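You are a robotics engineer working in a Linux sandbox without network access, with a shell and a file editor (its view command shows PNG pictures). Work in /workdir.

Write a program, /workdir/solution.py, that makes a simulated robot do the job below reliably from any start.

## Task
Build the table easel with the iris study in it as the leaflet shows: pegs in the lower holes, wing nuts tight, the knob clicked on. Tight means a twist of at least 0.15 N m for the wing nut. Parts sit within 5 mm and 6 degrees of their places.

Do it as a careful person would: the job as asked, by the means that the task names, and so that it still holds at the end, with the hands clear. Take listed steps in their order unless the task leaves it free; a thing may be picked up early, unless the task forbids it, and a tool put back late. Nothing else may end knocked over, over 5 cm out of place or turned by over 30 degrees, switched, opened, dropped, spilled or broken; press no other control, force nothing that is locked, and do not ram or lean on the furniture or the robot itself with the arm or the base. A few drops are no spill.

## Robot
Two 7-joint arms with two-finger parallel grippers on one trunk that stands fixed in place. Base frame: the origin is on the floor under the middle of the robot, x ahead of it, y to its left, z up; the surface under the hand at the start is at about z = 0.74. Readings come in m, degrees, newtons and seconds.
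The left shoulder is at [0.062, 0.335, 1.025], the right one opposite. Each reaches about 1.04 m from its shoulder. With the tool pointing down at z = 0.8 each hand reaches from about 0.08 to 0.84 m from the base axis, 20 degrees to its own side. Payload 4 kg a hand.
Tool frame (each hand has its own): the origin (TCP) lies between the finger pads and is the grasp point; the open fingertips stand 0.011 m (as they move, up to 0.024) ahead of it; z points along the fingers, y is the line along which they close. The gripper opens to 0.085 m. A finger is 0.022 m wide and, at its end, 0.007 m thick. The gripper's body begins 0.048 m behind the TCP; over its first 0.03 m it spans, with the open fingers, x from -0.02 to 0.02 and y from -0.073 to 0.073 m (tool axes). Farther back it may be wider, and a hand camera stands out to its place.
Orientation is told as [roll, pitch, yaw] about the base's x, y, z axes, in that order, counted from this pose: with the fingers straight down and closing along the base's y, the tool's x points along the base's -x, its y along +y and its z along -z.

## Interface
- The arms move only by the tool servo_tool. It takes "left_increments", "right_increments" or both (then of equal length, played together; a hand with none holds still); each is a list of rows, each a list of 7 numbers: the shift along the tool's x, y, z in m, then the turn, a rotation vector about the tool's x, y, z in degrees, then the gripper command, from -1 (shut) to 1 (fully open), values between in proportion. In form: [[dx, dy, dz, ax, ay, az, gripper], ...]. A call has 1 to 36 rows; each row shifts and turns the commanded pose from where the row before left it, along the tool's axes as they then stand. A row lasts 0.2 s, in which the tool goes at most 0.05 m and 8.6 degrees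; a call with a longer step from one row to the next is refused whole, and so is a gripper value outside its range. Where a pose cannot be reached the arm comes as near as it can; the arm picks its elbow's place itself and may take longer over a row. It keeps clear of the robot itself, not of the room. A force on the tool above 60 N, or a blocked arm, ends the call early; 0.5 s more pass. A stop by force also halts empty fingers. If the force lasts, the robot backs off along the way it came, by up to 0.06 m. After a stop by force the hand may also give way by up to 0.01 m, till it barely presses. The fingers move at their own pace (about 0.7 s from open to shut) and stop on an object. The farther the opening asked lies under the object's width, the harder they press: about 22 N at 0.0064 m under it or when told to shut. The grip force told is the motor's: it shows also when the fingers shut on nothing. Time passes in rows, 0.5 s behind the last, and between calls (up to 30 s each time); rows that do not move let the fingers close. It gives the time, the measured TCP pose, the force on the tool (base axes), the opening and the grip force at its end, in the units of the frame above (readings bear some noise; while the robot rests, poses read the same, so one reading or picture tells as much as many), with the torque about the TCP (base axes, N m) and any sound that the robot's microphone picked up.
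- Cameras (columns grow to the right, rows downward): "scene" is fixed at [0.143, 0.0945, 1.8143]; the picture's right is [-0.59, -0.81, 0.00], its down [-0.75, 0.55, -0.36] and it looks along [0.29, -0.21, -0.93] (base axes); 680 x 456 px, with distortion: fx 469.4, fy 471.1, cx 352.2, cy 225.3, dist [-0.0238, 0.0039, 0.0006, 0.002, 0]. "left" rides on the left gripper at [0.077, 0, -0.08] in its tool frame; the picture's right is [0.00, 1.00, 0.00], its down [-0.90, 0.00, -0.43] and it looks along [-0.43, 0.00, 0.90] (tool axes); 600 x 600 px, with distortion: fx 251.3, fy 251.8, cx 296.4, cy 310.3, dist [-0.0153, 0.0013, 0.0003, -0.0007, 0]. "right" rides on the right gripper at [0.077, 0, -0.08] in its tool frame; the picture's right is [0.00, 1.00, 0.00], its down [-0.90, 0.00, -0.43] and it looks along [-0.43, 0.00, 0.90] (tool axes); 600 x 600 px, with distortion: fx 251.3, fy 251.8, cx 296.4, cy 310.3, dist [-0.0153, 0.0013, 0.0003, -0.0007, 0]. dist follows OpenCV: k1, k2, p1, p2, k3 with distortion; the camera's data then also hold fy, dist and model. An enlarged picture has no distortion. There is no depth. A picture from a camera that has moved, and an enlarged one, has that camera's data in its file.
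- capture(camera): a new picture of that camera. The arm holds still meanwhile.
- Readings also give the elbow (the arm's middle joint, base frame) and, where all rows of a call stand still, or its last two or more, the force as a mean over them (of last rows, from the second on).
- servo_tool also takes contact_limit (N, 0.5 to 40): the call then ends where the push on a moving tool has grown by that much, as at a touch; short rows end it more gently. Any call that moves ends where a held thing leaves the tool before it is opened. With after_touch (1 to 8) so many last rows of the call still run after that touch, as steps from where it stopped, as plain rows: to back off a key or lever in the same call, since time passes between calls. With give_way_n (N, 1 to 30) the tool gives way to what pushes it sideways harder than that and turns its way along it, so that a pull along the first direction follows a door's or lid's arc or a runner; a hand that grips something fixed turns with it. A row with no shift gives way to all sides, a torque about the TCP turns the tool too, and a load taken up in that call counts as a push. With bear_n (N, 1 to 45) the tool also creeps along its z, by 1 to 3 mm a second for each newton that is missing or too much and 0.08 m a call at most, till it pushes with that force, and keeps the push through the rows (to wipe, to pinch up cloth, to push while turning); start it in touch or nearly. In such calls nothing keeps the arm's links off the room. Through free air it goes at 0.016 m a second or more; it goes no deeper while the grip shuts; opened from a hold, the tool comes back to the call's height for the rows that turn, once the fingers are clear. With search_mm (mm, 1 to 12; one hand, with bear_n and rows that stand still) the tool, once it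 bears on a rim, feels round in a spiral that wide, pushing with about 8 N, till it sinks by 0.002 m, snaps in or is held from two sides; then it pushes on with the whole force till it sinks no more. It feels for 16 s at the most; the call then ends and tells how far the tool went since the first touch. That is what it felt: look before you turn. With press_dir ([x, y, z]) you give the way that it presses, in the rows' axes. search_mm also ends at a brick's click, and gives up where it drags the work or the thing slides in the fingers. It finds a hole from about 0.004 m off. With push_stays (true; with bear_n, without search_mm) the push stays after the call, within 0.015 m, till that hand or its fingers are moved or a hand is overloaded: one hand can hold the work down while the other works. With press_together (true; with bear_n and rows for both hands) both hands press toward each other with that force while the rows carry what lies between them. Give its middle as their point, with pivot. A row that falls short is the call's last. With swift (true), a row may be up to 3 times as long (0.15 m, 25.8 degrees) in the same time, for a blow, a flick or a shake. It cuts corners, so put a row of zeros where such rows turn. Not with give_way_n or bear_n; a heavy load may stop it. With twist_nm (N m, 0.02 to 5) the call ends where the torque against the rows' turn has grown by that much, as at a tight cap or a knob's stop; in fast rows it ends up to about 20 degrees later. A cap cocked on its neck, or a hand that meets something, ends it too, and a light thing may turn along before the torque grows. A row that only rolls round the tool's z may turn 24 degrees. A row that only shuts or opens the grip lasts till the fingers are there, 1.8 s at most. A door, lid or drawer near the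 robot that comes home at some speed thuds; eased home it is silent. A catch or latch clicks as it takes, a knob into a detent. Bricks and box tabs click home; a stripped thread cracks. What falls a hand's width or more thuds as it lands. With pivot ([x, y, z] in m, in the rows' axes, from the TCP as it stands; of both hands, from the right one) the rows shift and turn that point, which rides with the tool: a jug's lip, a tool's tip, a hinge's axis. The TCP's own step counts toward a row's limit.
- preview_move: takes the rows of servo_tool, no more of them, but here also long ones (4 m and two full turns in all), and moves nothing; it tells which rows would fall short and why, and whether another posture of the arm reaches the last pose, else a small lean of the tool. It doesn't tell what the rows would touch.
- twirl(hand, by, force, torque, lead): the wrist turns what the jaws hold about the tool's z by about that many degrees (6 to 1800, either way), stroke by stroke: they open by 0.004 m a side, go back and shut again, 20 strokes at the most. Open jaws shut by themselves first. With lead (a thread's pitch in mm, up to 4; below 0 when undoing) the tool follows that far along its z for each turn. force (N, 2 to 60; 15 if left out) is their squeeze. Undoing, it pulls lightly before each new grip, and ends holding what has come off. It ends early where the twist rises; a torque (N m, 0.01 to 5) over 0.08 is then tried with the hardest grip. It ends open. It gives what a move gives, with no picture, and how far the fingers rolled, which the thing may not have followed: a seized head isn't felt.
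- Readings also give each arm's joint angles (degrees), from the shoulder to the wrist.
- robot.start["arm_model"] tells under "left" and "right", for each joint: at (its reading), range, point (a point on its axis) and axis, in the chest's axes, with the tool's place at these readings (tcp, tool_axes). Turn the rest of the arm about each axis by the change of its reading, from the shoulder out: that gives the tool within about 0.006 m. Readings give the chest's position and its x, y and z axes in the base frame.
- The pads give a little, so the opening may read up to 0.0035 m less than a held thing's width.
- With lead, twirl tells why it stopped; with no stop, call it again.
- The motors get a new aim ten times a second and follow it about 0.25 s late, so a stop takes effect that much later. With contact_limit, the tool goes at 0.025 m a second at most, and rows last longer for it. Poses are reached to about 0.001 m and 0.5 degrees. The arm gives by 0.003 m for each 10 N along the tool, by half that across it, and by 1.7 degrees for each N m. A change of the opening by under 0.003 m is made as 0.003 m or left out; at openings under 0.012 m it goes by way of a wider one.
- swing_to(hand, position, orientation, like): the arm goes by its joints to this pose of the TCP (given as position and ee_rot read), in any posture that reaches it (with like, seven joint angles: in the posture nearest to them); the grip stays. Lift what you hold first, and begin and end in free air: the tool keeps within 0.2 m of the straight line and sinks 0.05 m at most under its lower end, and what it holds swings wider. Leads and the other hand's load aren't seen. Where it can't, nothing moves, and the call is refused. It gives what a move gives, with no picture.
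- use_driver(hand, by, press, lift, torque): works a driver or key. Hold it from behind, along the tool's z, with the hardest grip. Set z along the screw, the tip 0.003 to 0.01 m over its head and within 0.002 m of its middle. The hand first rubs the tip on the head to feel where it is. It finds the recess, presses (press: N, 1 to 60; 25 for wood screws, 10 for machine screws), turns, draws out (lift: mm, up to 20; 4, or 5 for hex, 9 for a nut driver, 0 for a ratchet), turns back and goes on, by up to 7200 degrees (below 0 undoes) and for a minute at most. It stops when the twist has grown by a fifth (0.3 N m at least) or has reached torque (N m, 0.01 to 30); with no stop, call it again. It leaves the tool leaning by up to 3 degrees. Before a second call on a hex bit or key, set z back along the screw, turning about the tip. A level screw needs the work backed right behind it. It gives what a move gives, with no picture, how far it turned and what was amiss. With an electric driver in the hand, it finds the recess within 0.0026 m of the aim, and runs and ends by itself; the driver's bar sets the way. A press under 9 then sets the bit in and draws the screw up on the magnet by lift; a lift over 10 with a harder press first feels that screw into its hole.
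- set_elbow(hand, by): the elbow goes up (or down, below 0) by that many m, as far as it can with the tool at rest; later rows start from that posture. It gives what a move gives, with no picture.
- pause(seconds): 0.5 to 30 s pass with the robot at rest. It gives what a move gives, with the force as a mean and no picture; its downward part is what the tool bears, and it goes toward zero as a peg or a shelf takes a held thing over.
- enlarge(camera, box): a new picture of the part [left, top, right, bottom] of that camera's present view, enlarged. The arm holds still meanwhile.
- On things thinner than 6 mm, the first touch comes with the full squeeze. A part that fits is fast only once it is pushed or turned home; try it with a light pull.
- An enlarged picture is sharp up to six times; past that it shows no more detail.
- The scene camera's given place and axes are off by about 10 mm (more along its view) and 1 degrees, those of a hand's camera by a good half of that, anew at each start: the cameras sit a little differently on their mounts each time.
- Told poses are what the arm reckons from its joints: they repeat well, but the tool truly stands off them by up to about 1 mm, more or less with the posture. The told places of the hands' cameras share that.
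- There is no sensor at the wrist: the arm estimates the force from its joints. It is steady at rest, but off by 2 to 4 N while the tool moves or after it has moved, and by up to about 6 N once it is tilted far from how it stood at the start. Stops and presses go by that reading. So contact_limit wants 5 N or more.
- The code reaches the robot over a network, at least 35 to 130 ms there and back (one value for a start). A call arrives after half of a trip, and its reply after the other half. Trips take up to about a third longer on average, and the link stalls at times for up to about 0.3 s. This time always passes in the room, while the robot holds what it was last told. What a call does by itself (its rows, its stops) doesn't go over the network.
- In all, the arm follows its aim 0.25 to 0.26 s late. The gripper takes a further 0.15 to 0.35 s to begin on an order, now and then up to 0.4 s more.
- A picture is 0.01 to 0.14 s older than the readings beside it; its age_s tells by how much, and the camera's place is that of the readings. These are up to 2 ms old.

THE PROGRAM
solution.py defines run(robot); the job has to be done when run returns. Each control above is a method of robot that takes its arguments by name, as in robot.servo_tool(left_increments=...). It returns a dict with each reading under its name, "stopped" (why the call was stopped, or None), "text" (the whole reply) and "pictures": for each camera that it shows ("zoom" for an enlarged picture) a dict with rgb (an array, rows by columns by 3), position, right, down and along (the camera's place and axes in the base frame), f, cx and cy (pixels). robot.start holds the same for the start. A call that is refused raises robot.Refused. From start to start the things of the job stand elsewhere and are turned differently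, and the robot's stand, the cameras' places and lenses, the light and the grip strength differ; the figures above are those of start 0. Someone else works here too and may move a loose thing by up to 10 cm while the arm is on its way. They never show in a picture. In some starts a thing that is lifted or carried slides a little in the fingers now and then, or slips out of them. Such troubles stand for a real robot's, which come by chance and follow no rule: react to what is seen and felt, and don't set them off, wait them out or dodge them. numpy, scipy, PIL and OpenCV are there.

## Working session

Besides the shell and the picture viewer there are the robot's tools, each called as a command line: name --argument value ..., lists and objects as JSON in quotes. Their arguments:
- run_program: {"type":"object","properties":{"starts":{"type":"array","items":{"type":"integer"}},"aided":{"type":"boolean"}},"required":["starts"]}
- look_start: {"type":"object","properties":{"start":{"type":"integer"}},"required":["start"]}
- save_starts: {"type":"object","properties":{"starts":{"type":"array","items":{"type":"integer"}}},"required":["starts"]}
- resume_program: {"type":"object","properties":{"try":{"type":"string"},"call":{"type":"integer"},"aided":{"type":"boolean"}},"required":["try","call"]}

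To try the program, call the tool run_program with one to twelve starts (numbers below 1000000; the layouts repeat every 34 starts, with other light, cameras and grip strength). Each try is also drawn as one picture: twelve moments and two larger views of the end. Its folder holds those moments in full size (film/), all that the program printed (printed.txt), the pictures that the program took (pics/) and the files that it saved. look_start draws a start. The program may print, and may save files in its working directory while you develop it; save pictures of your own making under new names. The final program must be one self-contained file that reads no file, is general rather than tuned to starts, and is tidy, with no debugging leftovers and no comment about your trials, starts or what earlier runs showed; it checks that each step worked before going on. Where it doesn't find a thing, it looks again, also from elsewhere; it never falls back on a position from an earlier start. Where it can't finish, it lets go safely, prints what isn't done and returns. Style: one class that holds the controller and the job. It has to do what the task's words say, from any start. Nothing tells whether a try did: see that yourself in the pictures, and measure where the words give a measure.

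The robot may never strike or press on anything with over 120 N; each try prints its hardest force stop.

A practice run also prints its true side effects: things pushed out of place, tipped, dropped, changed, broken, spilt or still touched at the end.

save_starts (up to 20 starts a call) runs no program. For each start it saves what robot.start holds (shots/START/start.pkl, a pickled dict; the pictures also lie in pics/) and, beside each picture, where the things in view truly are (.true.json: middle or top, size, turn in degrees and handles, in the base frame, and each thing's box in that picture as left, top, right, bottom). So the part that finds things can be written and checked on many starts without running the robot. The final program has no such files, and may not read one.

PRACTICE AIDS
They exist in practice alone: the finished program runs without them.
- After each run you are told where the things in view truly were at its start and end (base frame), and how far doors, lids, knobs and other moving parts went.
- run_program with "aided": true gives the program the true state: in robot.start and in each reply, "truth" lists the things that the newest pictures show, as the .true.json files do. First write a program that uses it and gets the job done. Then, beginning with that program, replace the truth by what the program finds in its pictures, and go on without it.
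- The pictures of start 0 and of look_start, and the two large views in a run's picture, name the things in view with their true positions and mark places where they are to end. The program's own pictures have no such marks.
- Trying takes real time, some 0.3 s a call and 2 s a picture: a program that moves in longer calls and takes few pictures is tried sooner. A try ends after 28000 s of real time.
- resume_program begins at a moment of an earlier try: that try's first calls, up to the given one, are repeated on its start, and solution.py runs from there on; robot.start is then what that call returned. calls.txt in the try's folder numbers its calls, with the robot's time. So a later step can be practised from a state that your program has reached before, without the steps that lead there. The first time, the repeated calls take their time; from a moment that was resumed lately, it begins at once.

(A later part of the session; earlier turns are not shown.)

```bash
cd /workdir && cat src/d_parts.py src/m_class.py src/n_move.py
```

```text
# ---------------------------------------------------------------- the parts

def pair(make):
    """What make gives for the left and for the right side, in one list."""
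    return [thing for side in (-1, 1) for thing in make(side)]


def bores(radius, height):
    return pair(lambda s: ring((70 * s, 0, 0), 2, radius, -1, True) + ring((70 * s, 0, height), 2, radius, 1, True))


def slot(floor=-1):
    return block(25, 11, (floor, 60))


def kind(form, tone, rests, grips, turns=1, heavy=False):
    """A kind of part.

    rests names the axes that may point up as it lies loose, the usual one first. grips lists the
    closing axis and the block between the pads, with 'round' where they touch it along a line only.
    Turned about its z by a turns-th of a circle, it is the same.
    """
    ups = {'z': np.eye(4), '-z': turn('x', 180), 'y': turn('x', 90), '-y': turn('x', -90),
           'x': turn('y', -90), '-x': turn('y', 90)}
    lying = []
    for name in rests.split():
        outline = apply(ups[name], corners(form.bounds))
        lying.append(shift(*-outline.mean(0)[:2], -outline[:, 2].min()) @ ups[name])
    return Record(form=form, tone=tone, rests=lying, grips=grips, heavy=heavy, grasps=None,
                  alike=np.array([turn('z', 360 * i / turns) for i in range(turns)]))


WING = [(6.5, 1.65), (11.9, 4.1), (16.8, 12.9), (15.9, 17.8), (11.3, 17.8), (6.2, 10.1)]
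KINDS = {
    'sole': kind(shape([block(210, 50, (0, 28))],
                       [slot(12)] + pair(lambda s: [block((70 * s - 15.5, 70 * s + 15.5), 60, (12, 40))])),
                 'dark', 'z -z y', [('y', block(100, 50, (0, 28))), ('z', block(100, 50, (0, 28)))], 2, heavy=True),
    'foot': kind(shape([block(30, (-85, 75), (0, 20)), block(30, 72, (0, 52))],
                       [block(40, 51, (-1, 12)), block(19, 19, (-1, 60))], [(0, -66, 20, 32.5, 4)],
                       ring((0, -66, 33.5), 2, 3.3, 1) + ring((0, -66, 20), 2, 4, 1, convex=False), fillet=0.6),
                 'light', 'z x -x -z', [('x', block(30, 72, (12, 52))), ('y', block(30, 72, (20, 52)))]),
    'upright': kind(shape([block(18, 18, (0, 178))], [], [(0, 0, 178, 201, 3)],
                          pair(lambda s: ring((0, 9 * s, 58), 1, 4.4, s, True) + ring((0, 9 * s, 86), 1, 4.4, s, True))
                          + ring((0, 0, 201), 2, 2, 1), fillet=0.3),
                    'light', '-y x', [('x', block(18, 18, (0, 178))), ('y', block(18, 18, (0, 178)))], 2),
    'peg': kind(shape(rods=[(0, 0, 0, 19, 7), (0, 0, -16, 0, 4)], extra=[block(4, 4, (-17, 20))],
                      lines=ring((0, 0, 0), 2, 7, -1) + ring((0, 0, 20), 2, 6, 1) + ring((0, 0, -17), 2, 3, -1)),
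                'dark', 'y -z', [('x', block(14, 14, (0, 19)), 'round')], 12),
    'trough': kind(shape([block(176, 34, (0, 16))], [block(116, 24, (5, 30))], lines=bores(4.6, 16), fillet=0.3),
                   'light', 'z -z y', [('y', block(176, 34, (0, 16))), ('z', block(176, 34, (0, 16)))], 2),
    'ledge': kind(shape([block(190, (-40, 18), (0, 16))], [slot(), block(108, (-28, -14.4), (5, 30))]
                        + pair(lambda s: [block((70 * s - 9.5, 70 * s + 9.5), 19, 60)]), fillet=0.3),
                  'light', 'z -z y -y', [('y', block(190, (-40, 18), (0, 16))), ('z', block(190, (-40, 18), (0, 16)))]),
    'rail': kind(shape([block(176, 28.5, (0, 12))], [slot()], lines=bores(3.87, 12), fillet=0.3),
                 'light', 'z y', [('y', block(176, 28.5, (0, 12))), ('z', block(176, 28.5, (0, 12)))], 2),
    'nut': kind(shape(rods=[(0, 0, 0, 9.15, 6.5)], extra=[block(33.8, 2.5, (1.65, 17.8))],
                      lines=ring((0, 0, 0), 2, 6.5, -1) + ring((0, 0, 9.15), 2, 6.5, 1)
                      + pair(lambda s: plate([(s * x, z) for x, z in WING][::s], 2.5))),
                'brass', 'y z', [], 2),
    'mast': kind(shape([block(24, 10, (0, 248))], [], [(0, 0, 248, 257, 3)], ring((0, 0, 257), 2, 2.5, 1), fillet=0.7),
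                 'light', 'x y', [('y', block(24, 10, (0, 248))), ('x', block(24, 10, (0, 248)))], 2),
    'study': kind(shape([block(100, 12, (0, 147))], fillet=0.3),
                  'paper', 'z -y y x -x', [('y', block(100, 12, (121, 147)))]),
    'clamp': kind(shape([block(52, (-35, 12), (0, 18))], [block(25.5, 11.5, 60), block(60, (-28.6, -13.5), (-1, 5))],
                        fillet=0.7),
                  'light', 'z -z y -y x -x', [('x', block(52, (-35, 12), (0, 18))), ('y', block(52, (-35, 12), (0, 18))),
                                              ('z', block(52, (-35, 12), (0, 18)))]),
    'knob': kind(shape(rods=[(0, 0, 0, 13, 11)], extra=[block(8, 8, (0, 16))],
                       lines=ring((0, 0, 0), 2, 11, -1) + ring((0, 0, 13), 2, 11, 1)),
                 'dark', 'z -z y', [('x', block(22, 22, (0, 13)), 'round')], 12),
}
FINGER_ROOM = 0.007


def block_pinches(sort):
    """Yields the pinches of a part's grips: the pose of the fingertips' middle, the width and the cost."""
    for name, box, *touch in sort.grips:
        closing = 'xyz'.index(name)
        short, long = sorted({0, 1, 2} - {closing}, key=lambda a: box[a, 1] - box[a, 0])
        if touch:
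            short, long = 1 - closing, 2
        size = box[:, 1] - box[:, 0]
        spots = np.tile(box.mean(1), (int(size[long] / 0.002) + 1, 1 if touch else int(size[short] / 0.002) + 1, 1))
        spots[..., long] += np.linspace(-0.48, 0.48, spots.shape[0])[:, None] * size[long]
        spots[..., short] += 0 if touch else np.linspace(-0.45, 0.45, spots.shape[1]) * size[short]
        spots = spots.reshape(-1, 3)
        full = min(len(spots), 11 if touch else 110)
        pace, brim = np.clip(size[long] / 8, 0.0015, 0.012), 0.002 if touch else 0.0
        for angle in np.radians(np.arange(0, 360, 15)):
            z = np.cos(angle) * np.eye(3)[long] + np.sin(angle) * np.eye(3)[short]
            rotation = np.stack([np.cross(np.eye(3)[closing], z), np.eye(3)[closing], z], 1)
            depths = [np.sign(z[short]) * (size[short] / 2 - spare - 0.011 * abs(z[long]))
                      for spare in (0.0022, 0.006, 0.013, 0.022)] if abs(z[short]) > 0.01 else [0.0]
            for depth, along in itertools.product(depths, np.arange(-size[long] / 2 - 0.006, size[long] / 2 + 0.01, pace)):
                tip = box.mean(1) + depth * np.eye(3)[short] + along * np.eye(3)[long]
                seen = (spots - tip) @ rotation
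                held = spots[(np.abs(seen[:, 0]) < 0.011 - brim) & (seen[:, 2] < -brim) & (seen[:, 2] > -0.034)]
                if len(held) >= max(0.45 * min(full, 60), 3):
                    lever = np.linalg.norm(np.delete(held.mean(0) - sort.form.middle, closing))
                    yield (frame(rotation, tip), size[closing],
                           2 * (1 - min(len(held) / full, 1)) + (lever / (0.012 if sort.heavy else 0.09)) ** 2)


def nut_pinches():
    """Yields the pinches of a wing nut: its boss from above, and its wing tips with the pads near the table."""
    yield frame(FINGERS_DOWN, (0, 0, 0.0027)), 0.013, 0.0
    for slant, corner, cost in ((0, 23.9, 0.0), (45, 14.8, 0.6), (50, 14.2, 0.3), (55, 13.7, 0.0), (60, 13.0, 0.0)):
        z = -np.array([0, np.cos(np.radians(slant)), np.sin(np.radians(slant))])
        x = np.cross((1, 0, 0), z)
        pinch = frame(np.stack([x, (1, 0, 0), z], 1), np.array([0, -5.6, corner]) * MM + 0.011 * x)
        yield pinch, 0.034, cost
        yield turn('z', 180) @ pinch, 0.034, cost


def grasps_of(sort):
    """All the ways to pinch a kind of part: tool poses in its frame, widths, the hand's boxes and costs."""
    if sort.grasps is not None:
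        return sort.grasps
    found = [(pinch @ shift(0, 0, -fingertip(width)) @ turn('z', flip), width, cost)
             for pinch, width, cost in (block_pinches(sort) if sort.grips else nut_pinches()) for flip in (0, 180)]
    tools, widths, costs = map(np.array, zip(*found))
    boxes = np.array([hand_boxes(w, FINGER_ROOM) for w in np.unique(widths)])[np.unique(widths, return_inverse=True)[1]]
    fine = (costs < 4) & (clearance(placed(boxes, tools), placed(sort.form.hull, np.eye(4))[0], 0.001) > -0.0003)
    fine = np.nonzero(fine)[0][np.argsort(costs[fine], kind='stable')]
    copies = sort.alike[:max(len(sort.alike) // 2, 1)]
    index = np.repeat(fine, len(copies))
    sort.grasps = Record(tool=(copies @ tools[fine, None]).reshape(-1, 4, 4), width=widths[index],
                         boxes=boxes[index], cost=costs[index])
    return sort.grasps


def step(name, seat, mates, leads, sights=(), stands=np.eye(4)):
    """A step of the leaflet, in the sole's frame and in mm.

    mates are the earlier steps whose parts take this one, each with the point where it enters. leads
    are the offsets that the part passes, counted back from its seat; sights its points that have to be seen.
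    """
    return Record(name=name, seat=shift(*np.array(seat) * MM) @ stands, leads=np.array(leads) * MM,
                  mates=[(number, np.array(point) * MM) for number, point in mates], sights=np.array(sights) * MM)


SIDES = ((0, -70), (1, 70))
LEAFLET = (
    [step('sole', (0, 0, 0), [], [(0, 0, 30)])]
    + [step('foot', (x, 0, 0), [(0, (x, 0, 28))], [(0, 0, 22), (0, 0, 36)]) for _, x in SIDES]
    + [step('upright', (x, 0, 12), [(1 + i, (x, 0, 52))], [(0, 0, 46)], [(0, 0, 0), (0, 0, -20)]) for i, x in SIDES]
    + [step('peg', (x, -9, 70), [(3 + i, (x, -9, 70))], [(0, -23, 0), (0, -45, 0)], [(0, 0, -25)], turn('x', 90))
       for i, x in SIDES]
    + [step('trough', (0, -66, 20), [(1 + i, (x, -66, 33)) for i, x in SIDES], [(0, 0, 19), (0, -15, 45)]),
       step('ledge', (0, 0, 77), [(3 + i, (x, 0, 190)) for i, x in SIDES], [(0, 0, 142)]),
       step('rail', (0, 0, 190), [(3 + i, (x, 0, 213)) for i, x in SIDES], [(0, 0, 29)])]
    + [step('nut', (x, 0, 202), [(3 + i, (x, 0, 213))], [(0, 0, 17)]) for i, x in SIDES]
    + [step('mast', (0, 0, 12), [(9, (0, 0, 202))], [(0, 0, 196)], [(0, 0, 0), (0, 0, -20)]),
       step('study', (0, -21.2, 82), [(8, (0, -21.2, 93))], [(0, 0, 17), (0, -40, 25)]),
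       step('clamp', (0, 0, 224), [(12, (0, 0, 260))], [(0, 0, 51)]),
       step('knob', (0, 0, 260), [(12, (0, 0, 269))], [(0, 0, 15)])])


# ---------------------------------------------------------------- the job

class Trouble(Exception):
    """A step went amiss and has to be thought out anew."""


WIDE_OPEN = 0.085
LIFT = 0.07
FLOOR_ROOM = 0.0007
HANDY = np.array([0.47, 0.0])
CAMERA = frame(Rotation.from_matrix([[0, -0.902, -0.431], [1, 0, 0], [0, -0.431, 0.902]]).as_matrix(), (0.077, 0, -0.08))
EASEL_ROOM = np.array([block(214, 54, (0, 28)), block(180, (-88, 78), (0, 52))])
CHEST = block((-150, 155), 920, (780, 905))


class EaselBuilder:
    """Drives the robot and builds the easel."""

    def __init__(self, robot):
        self.robot, self.reply = robot, robot.start
        chest = np.array(robot.start['chest position'])
        self.hands = [Record(name=name, arm=make_arm(robot.start['arm_model'][name], chest), opening=WIDE_OPEN,
                             load=None, hold=None, mount=np.eye(4), doubt=1.0, pictures=0) for name in ('left', 'right')]
        for hand in self.hands:
            hand.aim = self.tool(hand)
            hand.lens = make_view(robot.start['pictures'][hand.name], hand.name)
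            hand.camera = inverse(hand.aim) @ hand.lens.told
        self.scene = make_view(robot.start['pictures']['scene'], 'scene')
        self.scene_mount = np.eye(4)
        self.height = 0.74
        self.fixtures = {'chest': placed(CHEST[None], np.eye(4))[0]}
        self.table = None
        self.site = None
        self.parts = []
        self.built = {}
        self.random = np.random.default_rng(1)

    # ------------------------------------------------------------ moving the arms

    def call(self, control, **arguments):
        reply = getattr(self.robot, control)(**arguments)
        if 'left_position' in reply:
            self.reply = reply
        return reply

    def reading(self, hand, name):
        return np.array(self.reply[f'{hand.name}_{name}'], float)

    def tool(self, hand):
        return pose_from_reading(self.reading(hand, 'position'), self.reading(hand, 'ee_rot'))

    def joints(self, hand):
        return self.reading(hand, 'joint angles')

    def other(self, hand):
        return self.hands[hand is self.hands[0]]

    def follow(self, hand, poses, **options):
        """Leads the tool through the poses, a row for each; tells why it stopped early, if it did."""
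        rows, way = [], [hand.aim]
        for pose in poses:
            for station in straight(way[-1], pose, 0.049, 8.5):
                change = inverse(way[-1]) @ station
                step, spin = change[:3, 3].round(4), np.degrees(rotation_vector(change[:3, :3])).round(2)
                rows.append([*step.tolist(), *spin.tolist(), 2 * hand.opening / WIDE_OPEN - 1])
                way.append(way[-1] @ nudge([*step, *np.radians(spin)]))
        stopped = None
        for first in range(0, len(rows), 36):
            stopped = self.call('servo_tool', **{f'{hand.name}_increments': rows[first:first + 36]}, **options)['stopped']
            if stopped:
                break
        tool, hand.aim = self.tool(hand), way[-1]
        if stopped:
            fine = [between(a, b, share) for a, b in zip(way, way[1:]) for share in np.linspace(0, 1, 21)]
            hand.aim = min(fine, key=lambda pose: np.abs(pose - tool).sum())
        distance, angle = apart(hand.aim, tool)
        length = sum(np.linalg.norm(row[:3]) + np.linalg.norm(row[3:6]) * MM for row in rows)
        hand.doubt += 0.01 + (length / 0.15) ** 2 + bool(stopped)
        if 'bear_n' in options or (distance > 0.003 or angle > 2) and np.linalg.norm(self.reading(hand, 'force')) < 5:
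            hand.aim, hand.doubt = tool, 1.0
        elif not options and not stopped and length > 0.0025 and distance < 0.003:
            hand.doubt /= 1 + hand.doubt
            hand.aim = between(hand.aim, tool, hand.doubt)
        return stopped

    def go(self, hand, pose, pace=0.04, **options):
        return self.follow(hand, straight(hand.aim, pose, pace), **options)

    def set_jaws(self, hand, opening):
        hand.opening = float(np.clip(opening, 0, WIDE_OPEN))
        self.follow(hand, [hand.aim])

    def swing(self, hand, pose, joints):
        try:
            self.call('swing_to', hand=hand.name, position=pose[:3, 3].tolist(), orientation=angles_of(pose),
                      like=joints.tolist())
        except self.robot.Refused as refusal:
            raise Trouble(f'the {hand.name} arm cannot swing there: {refusal}')
        hand.aim, hand.doubt = self.tool(hand), 3.0

    def arm_boxes(self, hand, joints=None):
        joints = self.joints(hand) if joints is None else joints
        return np.concatenate([placed(hand_boxes(hand.opening), forward(hand.arm, joints)[0])[0],
                               link_boxes(hand.arm, joints)[0]])

    def is_free(self, hand, stations, fixed):
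        """Whether the arm and its load keep clear on the way from posture to posture."""
        path = np.concatenate([np.linspace(a, b, 2 * len(by_joints(hand.arm, a, b)) + 1)
                               for a, b in zip(stations, stations[1:])])
        tools = forward(hand.arm, path)[0]
        links = link_boxes(hand.arm, path)
        movers = placed(hand_boxes(hand.opening if hand.load is None else hand.width), tools)
        gap = clearance(links[:, 1:], fixed, 0.03)
        if hand.load is not None:
            load = placed(hand.load.sort.form.hull, tools @ hand.hold)
            gap = np.minimum(gap, [clearance(a[None], b, 0.03)[0] for a, b in zip(load, links)])
            movers = np.concatenate([movers, load], 1)
        gap = np.min([gap, clearance(movers, fixed, 0.03), lowest(movers) - self.height], 0)
        gone = np.cumsum(np.append(0, np.abs(np.diff(movers[:, :, 3], axis=0)).max((1, 2))))
        needed = np.minimum(0.02, np.minimum(gap[0] + 0.1 * gone, gap[-1] + 0.1 * (gone[-1] - gone)) - 0.002)
        return bool((gap >= needed).all())

    def raised(self, hand, joints, by):
        """A posture near this one with the tool higher, and drawn in where the arm is too short."""
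        start = forward(hand.arm, joints)[0]
        end = moved(start, by * UP)
        wrist = end[:3, 3] - end[:3, 2] * hand.arm.lengths[2] - hand.arm.shoulder
        spare = np.sqrt(max(0.71 ** 2 - wrist[2] ** 2, 0)) - np.hypot(*wrist[:2])
        path = track(hand.arm, joints, straight(start, moved(end, min(spare, 0) * unit(wrist * (1, 1, 0)))))
        return joints if path is None else path[-1]

    def detours(self, hand, start, end):
        """Postures to go by, the shortest ways first."""
        yield []
        rises = (0, 0.06, 0.13, 0.21, 0.3)
        before, after = ([self.raised(hand, joints, by) if by else joints for by in rises] for joints in (start, end))
        for i, k in sorted(itertools.product(range(5), repeat=2), key=sum)[1:]:
            yield [before[i]] * (i > 0) + [after[k]] * (k > 0)
        for _ in range(120):
            a, b = before[self.random.integers(5)], after[self.random.integers(5)]
            middle = a + (b - a) * self.random.uniform(0, 1, 7) + self.random.normal(0, 20, 7)
            middle[1] -= self.random.uniform(0, 25)
            yield [a, np.clip(middle, hand.arm.range[:, 0] + 12, hand.arm.range[:, 1] - 12), b]

    def travel(self, hand, pose, joints):
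        """Takes the tool through free air to a pose, in about this posture."""
        fixed = np.concatenate([self.obstacles(hand.load), self.arm_boxes(self.other(hand))])
        start = self.joints(hand)
        for vias in self.detours(hand, start, joints):
            if self.is_free(hand, [start, *vias, joints], fixed):
                break
        else:
            raise Trouble(f'the {hand.name} arm finds no free way')
        queue, now = [], start
        for number, (a, b) in enumerate(zip([start, *vias], [*vias, joints])):
            tools = list(forward(hand.arm, by_joints(hand.arm, a, b))[0])
            tools[-1] = pose if number == len(vias) else tools[-1]
            path = track(hand.arm, now, tools)
            if path is not None and np.abs(path[-1] - b).max() < 35:
                queue, now = queue + tools + tools[-1:], path[-1]
            else:
                self.run_through(hand, queue)
                self.swing(hand, tools[-1], b)
                queue, now = [], self.joints(hand)
        self.run_through(hand, queue)
        if apart(self.tool(hand), pose)[0] > 0.004 or np.abs(self.joints(hand) - joints).max() > 50:
            self.swing(hand, pose, joints)

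    def run_through(self, hand, poses):
        stopped = self.follow(hand, poses) if poses else None
        if stopped:
            raise Trouble(f'the {hand.name} arm was stopped: {stopped}')
```

```bash
cd /workdir && cat src/o_plan.py src/p_look.py src/q_calib.py
```

```text
    # ------------------------------------------------------------ choosing grasps

    def obstacles(self, without=None):
        return np.concatenate([*self.fixtures.values()] + [placed(part.sort.form.hull, part.pose)[0] for part in self.parts
                                                           if part is not without and part.pose is not None])

    def options(self, hand, sort, poses, index, fixed, leads=()):
        """Which of the grasps the hand can have on a part at the pose beside each, and at what cost.

        Without leads, the part goes straight up from the table and so does the empty hand. With them,
        it passes these offsets, and the empty hand may also draw back along the fingers.
        """
        grasps, arm = grasps_of(sort), hand.arm
        tools = poses @ grasps.tool[index]
        on_table, leads = not len(leads), np.array(leads if len(leads) else [LIFT * UP])
        wrists = tools[:, :3, 3] - tools[:, :3, 2] * arm.lengths[2] - arm.shoulder
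        far = np.maximum(np.linalg.norm(wrists, axis=1), np.linalg.norm(wrists + leads[-1], axis=1))
        which = np.nonzero((tools[:, 2, 2] < 0.3) & (far < 0.729))[0]
        boxes = placed(grasps.boxes[index[which]], tools[which])
        fine = (lowest(boxes[:, :4]) > self.height + FLOOR_ROOM) & (lowest(boxes[:, 4:]) > self.height + 0.004)
        which, boxes = which[fine], boxes[fine]

        def gaps(boxes, offsets, against, far):
            moving = boxes.copy()
            moving[:, :, 3] += np.reshape(offsets, (-1, 1, 3))
            return clearance(moving, against, far)

        gap = np.full(len(which), 0.006)
        corners_of_way = np.vstack([np.zeros(3), leads])
        for a, b in zip(corners_of_way, leads):
            for offset in np.linspace(a, b, int(np.linalg.norm(b - a) / 0.022) + 2):
                gap = np.minimum(gap, gaps(boxes, offset, fixed, 0.006))
                which, boxes, gap = which[gap > 0.0008], boxes[gap > 0.0008], gap[gap > 0.0008]
        own = placed(grasps.boxes[index[which]], grasps.tool[index[which]])
        exits = np.full((len(which), 3), np.nan)
        for way in ([UP * np.ones((len(which), 1))] if on_table else [UP * np.ones((len(which), 1)), -tools[which, :3, 2]]):
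            free = np.ones(len(which), bool)
            for length in np.array([0.2, 0.5, 1.0]) * LIFT:
                in_part = np.einsum('nji,nj->ni', poses[which, :3, :3], way * length)
                free &= gaps(own, in_part, placed(sort.form.hull, np.eye(4))[0], 0.001) > -0.0003
                if not on_table:
                    free &= gaps(boxes, way * length, fixed, 0.002) > 0.0008
            exits[free] = way[free] * LIFT
        fine = np.isfinite(exits[:, 0])
        which, gap, exits = which[fine], gap[fine], exits[fine]
        joints = postures(arm, tools[which])
        cost, ends = strain(arm, joints), []
        for offset in [leads[-1]] + [exits] * (not on_table):
            there = tools[which]
            there[:, :3, 3] += offset
            ends.append(postures(arm, there))
            cost = np.where(np.abs(ends[-1] - joints).max(2) < 70, np.maximum(cost, strain(arm, ends[-1])), np.inf)
        best = np.argsort(cost, 1)[:, :8]
        cost = np.take_along_axis(cost, best, 1)
        cost += ((1 - gap / 0.006) ** 2 * 1.5 + 0.5 * (1 + tools[which, 2, 2]))[:, None]
        fine = np.isfinite(cost[:, 0])
        return Record(hand=hand, which=which[fine], index=index[which][fine], pose=poses[which][fine], exit=exits[fine],
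                      cost=cost[fine], joints=np.take_along_axis(ends[0], best[..., None], 1)[fine])

    def all_options(self, hand, sort, poses, index, fixed, leads=()):
        """The options for each of the grasps at each of the poses."""
        poses = np.reshape(poses, (-1, 4, 4))
        return self.options(hand, sort, np.repeat(poses, len(index), 0), np.tile(index, len(poses)), fixed, leads)

    def cheapest(self, sort, picks, places, fixed, extra=None):
        """The best move that takes a part by one of the picks and sets it down by one of the places."""
        hand, grasps = picks.hand, grasps_of(sort)
        row = np.full(len(grasps.cost), -1)
        row[picks.index] = np.arange(len(picks.index))
        k = np.nonzero(row[places.index] >= 0)[0]
        base = grasps.cost[places.index[k]] + (0 if extra is None else extra[k])
        order = np.argsort(base + places.cost[k, 0] + picks.cost[row[places.index[k]], 0])[:400]
        k, base = k[order], base[order]
        i = row[places.index[k]]
        a, b = np.nan_to_num(picks.joints[i][:, :, None]), np.nan_to_num(places.joints[k][:, None])
        cost = base[:, None, None] + picks.cost[i][:, :, None] + places.cost[k][:, None]
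        cost = cost + np.abs(a - b).max(3) / 150 + 2 * (a[..., 5] * b[..., 5] < 0)
        cost += np.abs(a - self.joints(hand)).max(3) / 400
        for flat in np.argsort(cost, None)[:60]:
            n, p, q = np.unravel_index(flat, cost.shape)
            links = link_boxes(hand.arm, [a[n, p, 0], b[n, 0, q]])[:, 1:]
            if np.isfinite(cost[n, p, q]) and clearance(links, fixed).min() > 0.03 and lowest(links).min() > self.height + 0.03:
                return Record(hand=hand, tool=grasps.tool[picks.index[i[n]]], width=grasps.width[picks.index[i[n]]],
                              pick=a[n, p, 0], place=b[n, 0, q], goal=places.pose[k[n]], exit=places.exit[k[n]],
                              cost=cost[n, p, q], step=None)
        return None

    @staticmethod
    def varied(sort, index, costs, *rests):
        """Some of the cheapest grasps, all unlike, that suit the part lying in each of these ways."""
        grasps = grasps_of(sort)
        index = index[np.argsort(grasps.cost[index] + costs)]
        for rest in rests:
            tools = rest @ grasps.tool[index]
            index = index[(lowest(placed(grasps.boxes[index], tools)) > FLOOR_ROOM) & (tools[:, 2, 2] < -0.1)]
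        keys = np.round(np.hstack([grasps.tool[index, :3, 2] * 9, grasps.tool[index, :3, 1] * 9,
                                   grasps.tool[index, :3, 3] / 0.05]))
        return index[np.sort(np.unique(keys, axis=0, return_index=True)[1])][:24]

    def seatings(self, hand, part, step, fixed, index=None):
        """The options for setting a part in its seat in the easel."""
        sort, grasps = part.sort, grasps_of(part.sort)
        index = np.arange(len(grasps.cost)) if index is None else index
        if step.name == 'nut':
            index = index[grasps.tool[index, 2, 2] < -0.999]
        if step.name == 'knob':
            index = index[grasps.tool[index, 2, 2] < -0.85][:400]
        for point in step.sights:
            tools = grasps.tool[index]
            seen = apply(inverse(CAMERA), np.einsum('nji,nj->ni', tools[:, :3, :3], point - tools[:, :3, 3]))
            index = index[(seen[:, 1] < 0.58 * seen[:, 2]) & (seen[:, 1] > -seen[:, 2])]
        return self.all_options(hand, sort, self.site @ step.seat @ sort.alike, index, fixed, step.leads @ self.site[:3, :3].T)

    def spots(self, part, rest, fixed):
        """For one free spot on the table after another, the poses that the part may be laid in there."""
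        xy = np.stack(np.meshgrid(np.arange(0.24, 0.86, 0.02), np.arange(-0.6, 0.5, 0.02)), -1).reshape(-1, 2)
        points = np.column_stack([xy, np.full(len(xy), self.height + 0.004)])
        if self.site is not None:
            fixed = np.concatenate([fixed, placed(EASEL_ROOM, self.site)[0]])
        dots = placed(np.zeros((1, 3, 2)), np.array([shift(*p) for p in points]))
        room = np.minimum(clearance(dots, fixed, 0.07), self.within(points) + 0.01)
        cost = np.linalg.norm(xy - HANDY, axis=1) / 0.1 - room / 0.025 + np.where(room > 0.025, 0, np.inf)
        while np.isfinite(cost.min()):
            spot = xy[cost.argmin()]
            cost[np.linalg.norm(xy - spot, axis=1) < 0.03] = np.inf
            poses = np.array([shift(*spot, self.height) @ turn('z', yaw) @ rest for yaw in range(0, 360, 20)])
            gap = clearance(placed(part.sort.form.hull, poses), fixed, 0.03)
            edge = np.array([self.within(apply(pose, corners(part.sort.form.bounds))).min() for pose in poses])
            fine = (gap > 0.016) & (edge > 0.015)
            if fine.any():
                yield poses[fine], (0.03 - gap[fine]) / 0.02

    def within(self, points):
        """How far points lie inside the table's edges."""
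        local = apply(inverse(self.table.pose), points)
        return np.min([local[..., 0], self.table.depth - local[..., 0], -local[..., 1]], 0)

    def next_move(self, part, step):
        """The move that seats a part or, if there is none, lays it down so that there will be one."""
        sort, fixed = part.sort, self.obstacles(part)
        every = np.arange(len(grasps_of(sort).cost))
        picks = [self.all_options(hand, sort, part.pose, every, fixed) for hand in self.hands]
        moves = [self.cheapest(sort, pick, self.seatings(pick.hand, part, step, fixed, pick.index), fixed)
                 for pick in picks]
        direct = min(filter(None, moves), key=lambda move: move.cost, default=None)
        if direct:
            direct.step = step
            if direct.cost < 6:
                return direct
        staged = self.staging(part, step, picks, fixed, fixed)
        return direct if direct and (not staged or staged.cost + 1 > direct.cost) else staged

    def staging(self, part, step, picks, fixed, later):
        """The best move to a spot on the table from which the part gets on to its seat, among the later obstacles."""
        sort, grasps = part.sort, grasps_of(part.sort)
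        every = np.arange(len(grasps.cost))
        seatings = [self.seatings(hand, part, step, later, every) for hand in self.hands]
        rests = sorted(sort.rests, key=lambda rest: -round(3 * rest[2, :3] @ step.seat[2, :3]))
        for rank, rest in enumerate(rests):
            firsts = [(pick, self.varied(sort, pick.index, pick.cost[:, 0], rest)) for pick in picks]
            seconds = []
            for seating in seatings:
                costs = np.full(len(every), np.inf)
                np.minimum.at(costs, seating.index, grasps.cost[seating.index] + seating.cost[:, 0])
                seconds.append((seating.hand, self.varied(sort, seating.index, seating.cost[:, 0], rest), costs))
            if rank and not any(len(index) for _, index, _ in seconds):
                seconds = [(hand, self.varied(sort, every, 0, rest, rests[0]), grasps.cost + 3) for hand in self.hands]
            firsts, seconds = ([entry for entry in entries if len(entry[1])] for entries in (firsts, seconds))
            best, found = None, 0
            for poses, crowding in itertools.islice(self.spots(part, rest, later), 30) if firsts and seconds else ():
                then = np.full(len(poses), np.inf)
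                for hand, index, costs in seconds:
                    again = self.all_options(hand, sort, poses, index, later)
                    np.minimum.at(then, again.which // len(index), costs[again.index] + again.cost[:, 0])
                fine = np.isfinite(then)
                for pick, index in firsts if fine.any() else ():
                    places = self.all_options(pick.hand, sort, poses[fine], index, fixed)
                    move = self.cheapest(sort, pick, places, fixed, (then + crowding)[fine][places.which // len(index)])
                    if move:
                        found += 1
                        best = move if best is None or move.cost < best.cost else best
                if best and best.cost < 4 + 0.5 * found:
                    break
            if best:
                return best
        return None

    # ------------------------------------------------------------ measuring in pictures

    def picture(self, hand, points=None, margin=12):
        """A new view from a hand's camera (from the scene camera for no hand), enlarged round the points."""
        lens = hand.lens if hand else self.scene
        mount = hand.mount if hand else self.scene_mount
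        lens.pose = (self.tool(hand) @ hand.camera if hand else lens.told) @ mount
        size = lens.size
        if points is not None:
            uv = np.clip(project(lens, points), 0, size - 1)
            share = float(np.clip(((np.ptp(uv, axis=0) + 2 * margin) / size).max(), 1 / 5, 1))
        if points is None or share > 0.9:
            view = make_view(self.call('capture', camera=lens.camera)['pictures'][lens.camera], lens.camera)
        else:
            low = np.clip((uv.min(0) + uv.max(0) - share * size) / 2, 0, size * (1 - share))
            box = np.concatenate([low, low + share * size]).astype(int).tolist()
            view = make_view(self.call('enlarge', camera=lens.camera, box=box)['pictures']['zoom'], lens.camera)
        view.hand, view.pose = hand, view.told @ mount
        if hand:
            hand.pictures += 1
            hand.camera = between(hand.camera, inverse(self.tool(hand)) @ view.told, 1 / hand.pictures)
            view.tool = view.told @ inverse(hand.camera)
        for each in self.hands:
            boxes = hand_boxes(float(self.reading(each, 'opening')))
            view.blockers.append((boxes[:9] if each is hand else boxes, self.tool(each), 0.0))
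            for link in link_boxes(each.arm, self.joints(each))[0] if each is not hand else ():
                view.blockers.append((np.stack([-link[4], link[4]], 1)[None], frame(link[:3].T, link[3]), 0.0))
        return view

    def adjust(self, views, groups, reach, shown=None, cover=None):
        """Fits groups of parts to the views; each group is (parts, pivot, spreads in mm and degrees).

        The result tells the new poses, and for each part how many samples were in sight and matched.
        reach is how far off, in metres, the parts may appear at first.
        """
        parts = list({id(part): part for members, _, _ in groups for part in members}.values())
        spreads = np.array([spread for _, _, spread in groups], float) * ([MM] * 3 + [np.pi / 180] * 3)
        free, starts = spreads > 0, [view.pose for view in views]
        pivots = [(pivot, inverse(pivot)) for _, pivot, _ in groups]
        poses = {}

        def arrange(numbers):
            sixes = np.zeros(spreads.shape)
            sixes[free] = numbers
            poses.update({id(part): part.pose for part in parts})
            for (members, _, _), (pivot, back), six in zip(groups[::-1], pivots[::-1], sixes[::-1]):
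                motion = pivot @ nudge(six) @ back
                poses.update({id(part): motion @ poses[id(part)] for part in members})
            return [(part, view, start, part.sort.form, poses[id(part)]) for view, start in zip(views, starts)
                    for part in shown or parts]

        def others(part, _):
            return [(each.sort.form.solids, poses.get(id(each), each.pose), -0.0004) for each in self.parts
                    if each is not part and each.pose is not None
                    and np.linalg.norm(each.pose[:3, 3] - part.pose[:3, 3]) < 0.35]

        near = np.median([np.linalg.norm(apply(p.pose, p.sort.form.middle) - starts[0][:3, 3]) for p in shown or parts])
        widest = float(np.clip(reach * views[0].f / near, 3, 30))
        reaches = [r for r in (widest, widest / 2, widest / 4) if r > 3] + [3, 2]
        result = fit(arrange, spreads[free] if cover is None else cover + np.diag(spreads[free] ** 2), reaches, others)
        sights = arrange(result.numbers)
        result.poses = {key: rigid(pose) for key, pose in poses.items()}
        result.seen = {id(part): (0, 0.0) for part in parts}
        for (part, *_), (count, share) in zip(sights, result.support):
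            before = result.seen[id(part)]
            result.seen[id(part)] = (before[0] + count, (before[0] * before[1] + count * share) / max(before[0] + count, 1))
        self.sketch(views, sights, others, result)
        return result

    def sketch(self, views, sights, others, result):
        pass

    def viewpoint(self, hands, point, distance, unlike=(), slants=(0, 20, 40)):
        """A hand, and a free pose and posture for it, that shows a point well from that far; None if there is none.

        The tool is turned by 80 degrees at least from the poses in unlike.
        """
        best = Record(cost=np.inf)
        for hand in hands:
            sight = hand.camera[:3, :3] @ unit((0, -0.3, 1))
            tools, costs = [], []
            for slant, yaw in itertools.product(slants, range(0, 360, 30)):
                for side in range(0, 360, 45) if slant else (0,):
                    tool = turn((np.cos(np.radians(side)), np.sin(np.radians(side)), 0), slant) @ turn('z', yaw)
                    tool = tool @ frame(FINGERS_DOWN)
                    tool[:3, 3] = point - tool[:3, :3] @ (hand.camera[:3, 3] + sight * distance)
                    if all(apart(tool, pose)[1] >= 80 for pose in unlike):
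                        tools.append(tool)
                        costs.append(slant / 25)
            if not tools:
                continue
            tools = np.array(tools)
            joints = postures(hand.arm, tools)
            cost = strain(hand.arm, joints) + np.abs(np.nan_to_num(joints) - self.joints(hand)).max(2) / 120
            boxes = placed(hand_boxes(WIDE_OPEN), tools)
            free = (clearance(boxes, self.obstacles(hand.load)) > 0.03) & (lowest(boxes) > self.height + 0.03)
            cost += np.where(free, costs, np.inf)[:, None]
            i, k = np.unravel_index(cost.argmin(), cost.shape)
            if cost[i, k] < best.cost:
                best = Record(cost=cost[i, k], hand=hand, pose=tools[i], joints=joints[i, k])
        return best if np.isfinite(best.cost) else None

    def calibrate(self, views, reaches):
        """Fits together how the cameras sit on their mounts and where the loose parts lie."""
        parts = [part for part in self.parts if part.pose is not None]
        cameras = [hand for hand in (None, *self.hands) if any(view.hand is hand for view in views)]
        spreads = [s for hand in cameras for s in np.array([6, 6, 12, 10, 10, 10]) * (MM if hand else 2 * MM)]
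        spreads += [s for view in views for s in ([0.0003] * 3 + [0.0006] * 3 if view.hand else [1e-6] * 6)]
        spreads += [0.02, 0.02, 0.03] + [0.003, 0.003, 0.05] * len(parts)
        middles = [apply(part.pose, part.sort.form.middle) for part in parts]
        mounts, poses = {}, {}

        def arrange(numbers):
            sixes, threes = np.split(numbers, [6 * (len(cameras) + len(views))])
            sixes, threes = sixes.reshape(-1, 6), threes.reshape(-1, 3)
            common = about(np.mean(middles, 0), nudge((*threes[0, :2], 0, 0, 0, threes[0, 2])))
            for part, middle, (x, y, yaw) in zip(parts, middles, threes[1:]):
                poses[id(part)] = common @ about(middle, nudge((x, y, 0, 0, 0, yaw))) @ part.pose
            for hand, six in zip(cameras, sixes):
                mounts[id(hand)] = (hand.mount if hand else self.scene_mount) @ nudge(six)
            eyes = [view.told @ nudge(six) @ mounts[id(view.hand)] for view, six in zip(views, sixes[len(cameras):])]
            return [(part, views[i], eyes[i], part.sort.form, poses[id(part)]) for i, part in pairs]

        def others(part, _):
            return [(each.sort.form.solids, poses[id(each)], -0.0004) for each in parts
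                    if each is not part and np.linalg.norm(each.pose[:3, 3] - part.pose[:3, 3]) < 0.25]

        pairs = [(i, part) for i, view in enumerate(views) for part in parts
                 if len(edge_samples(view, part.sort.form, part.pose).uv) > 12 and part.name not in ('peg', 'nut', 'knob')]
        result = fit(arrange, spreads, reaches, others)
        self.sketch(views, arrange(result.numbers), others, result)
        for part in parts:
            part.pose = poses[id(part)]
        for hand in filter(None, cameras):
            hand.mount = mounts[id(hand)]
        self.scene_mount = mounts.get(id(None), self.scene_mount)
        for view in views:
            view.pose = view.told @ mounts[id(view.hand)]
        return result
```

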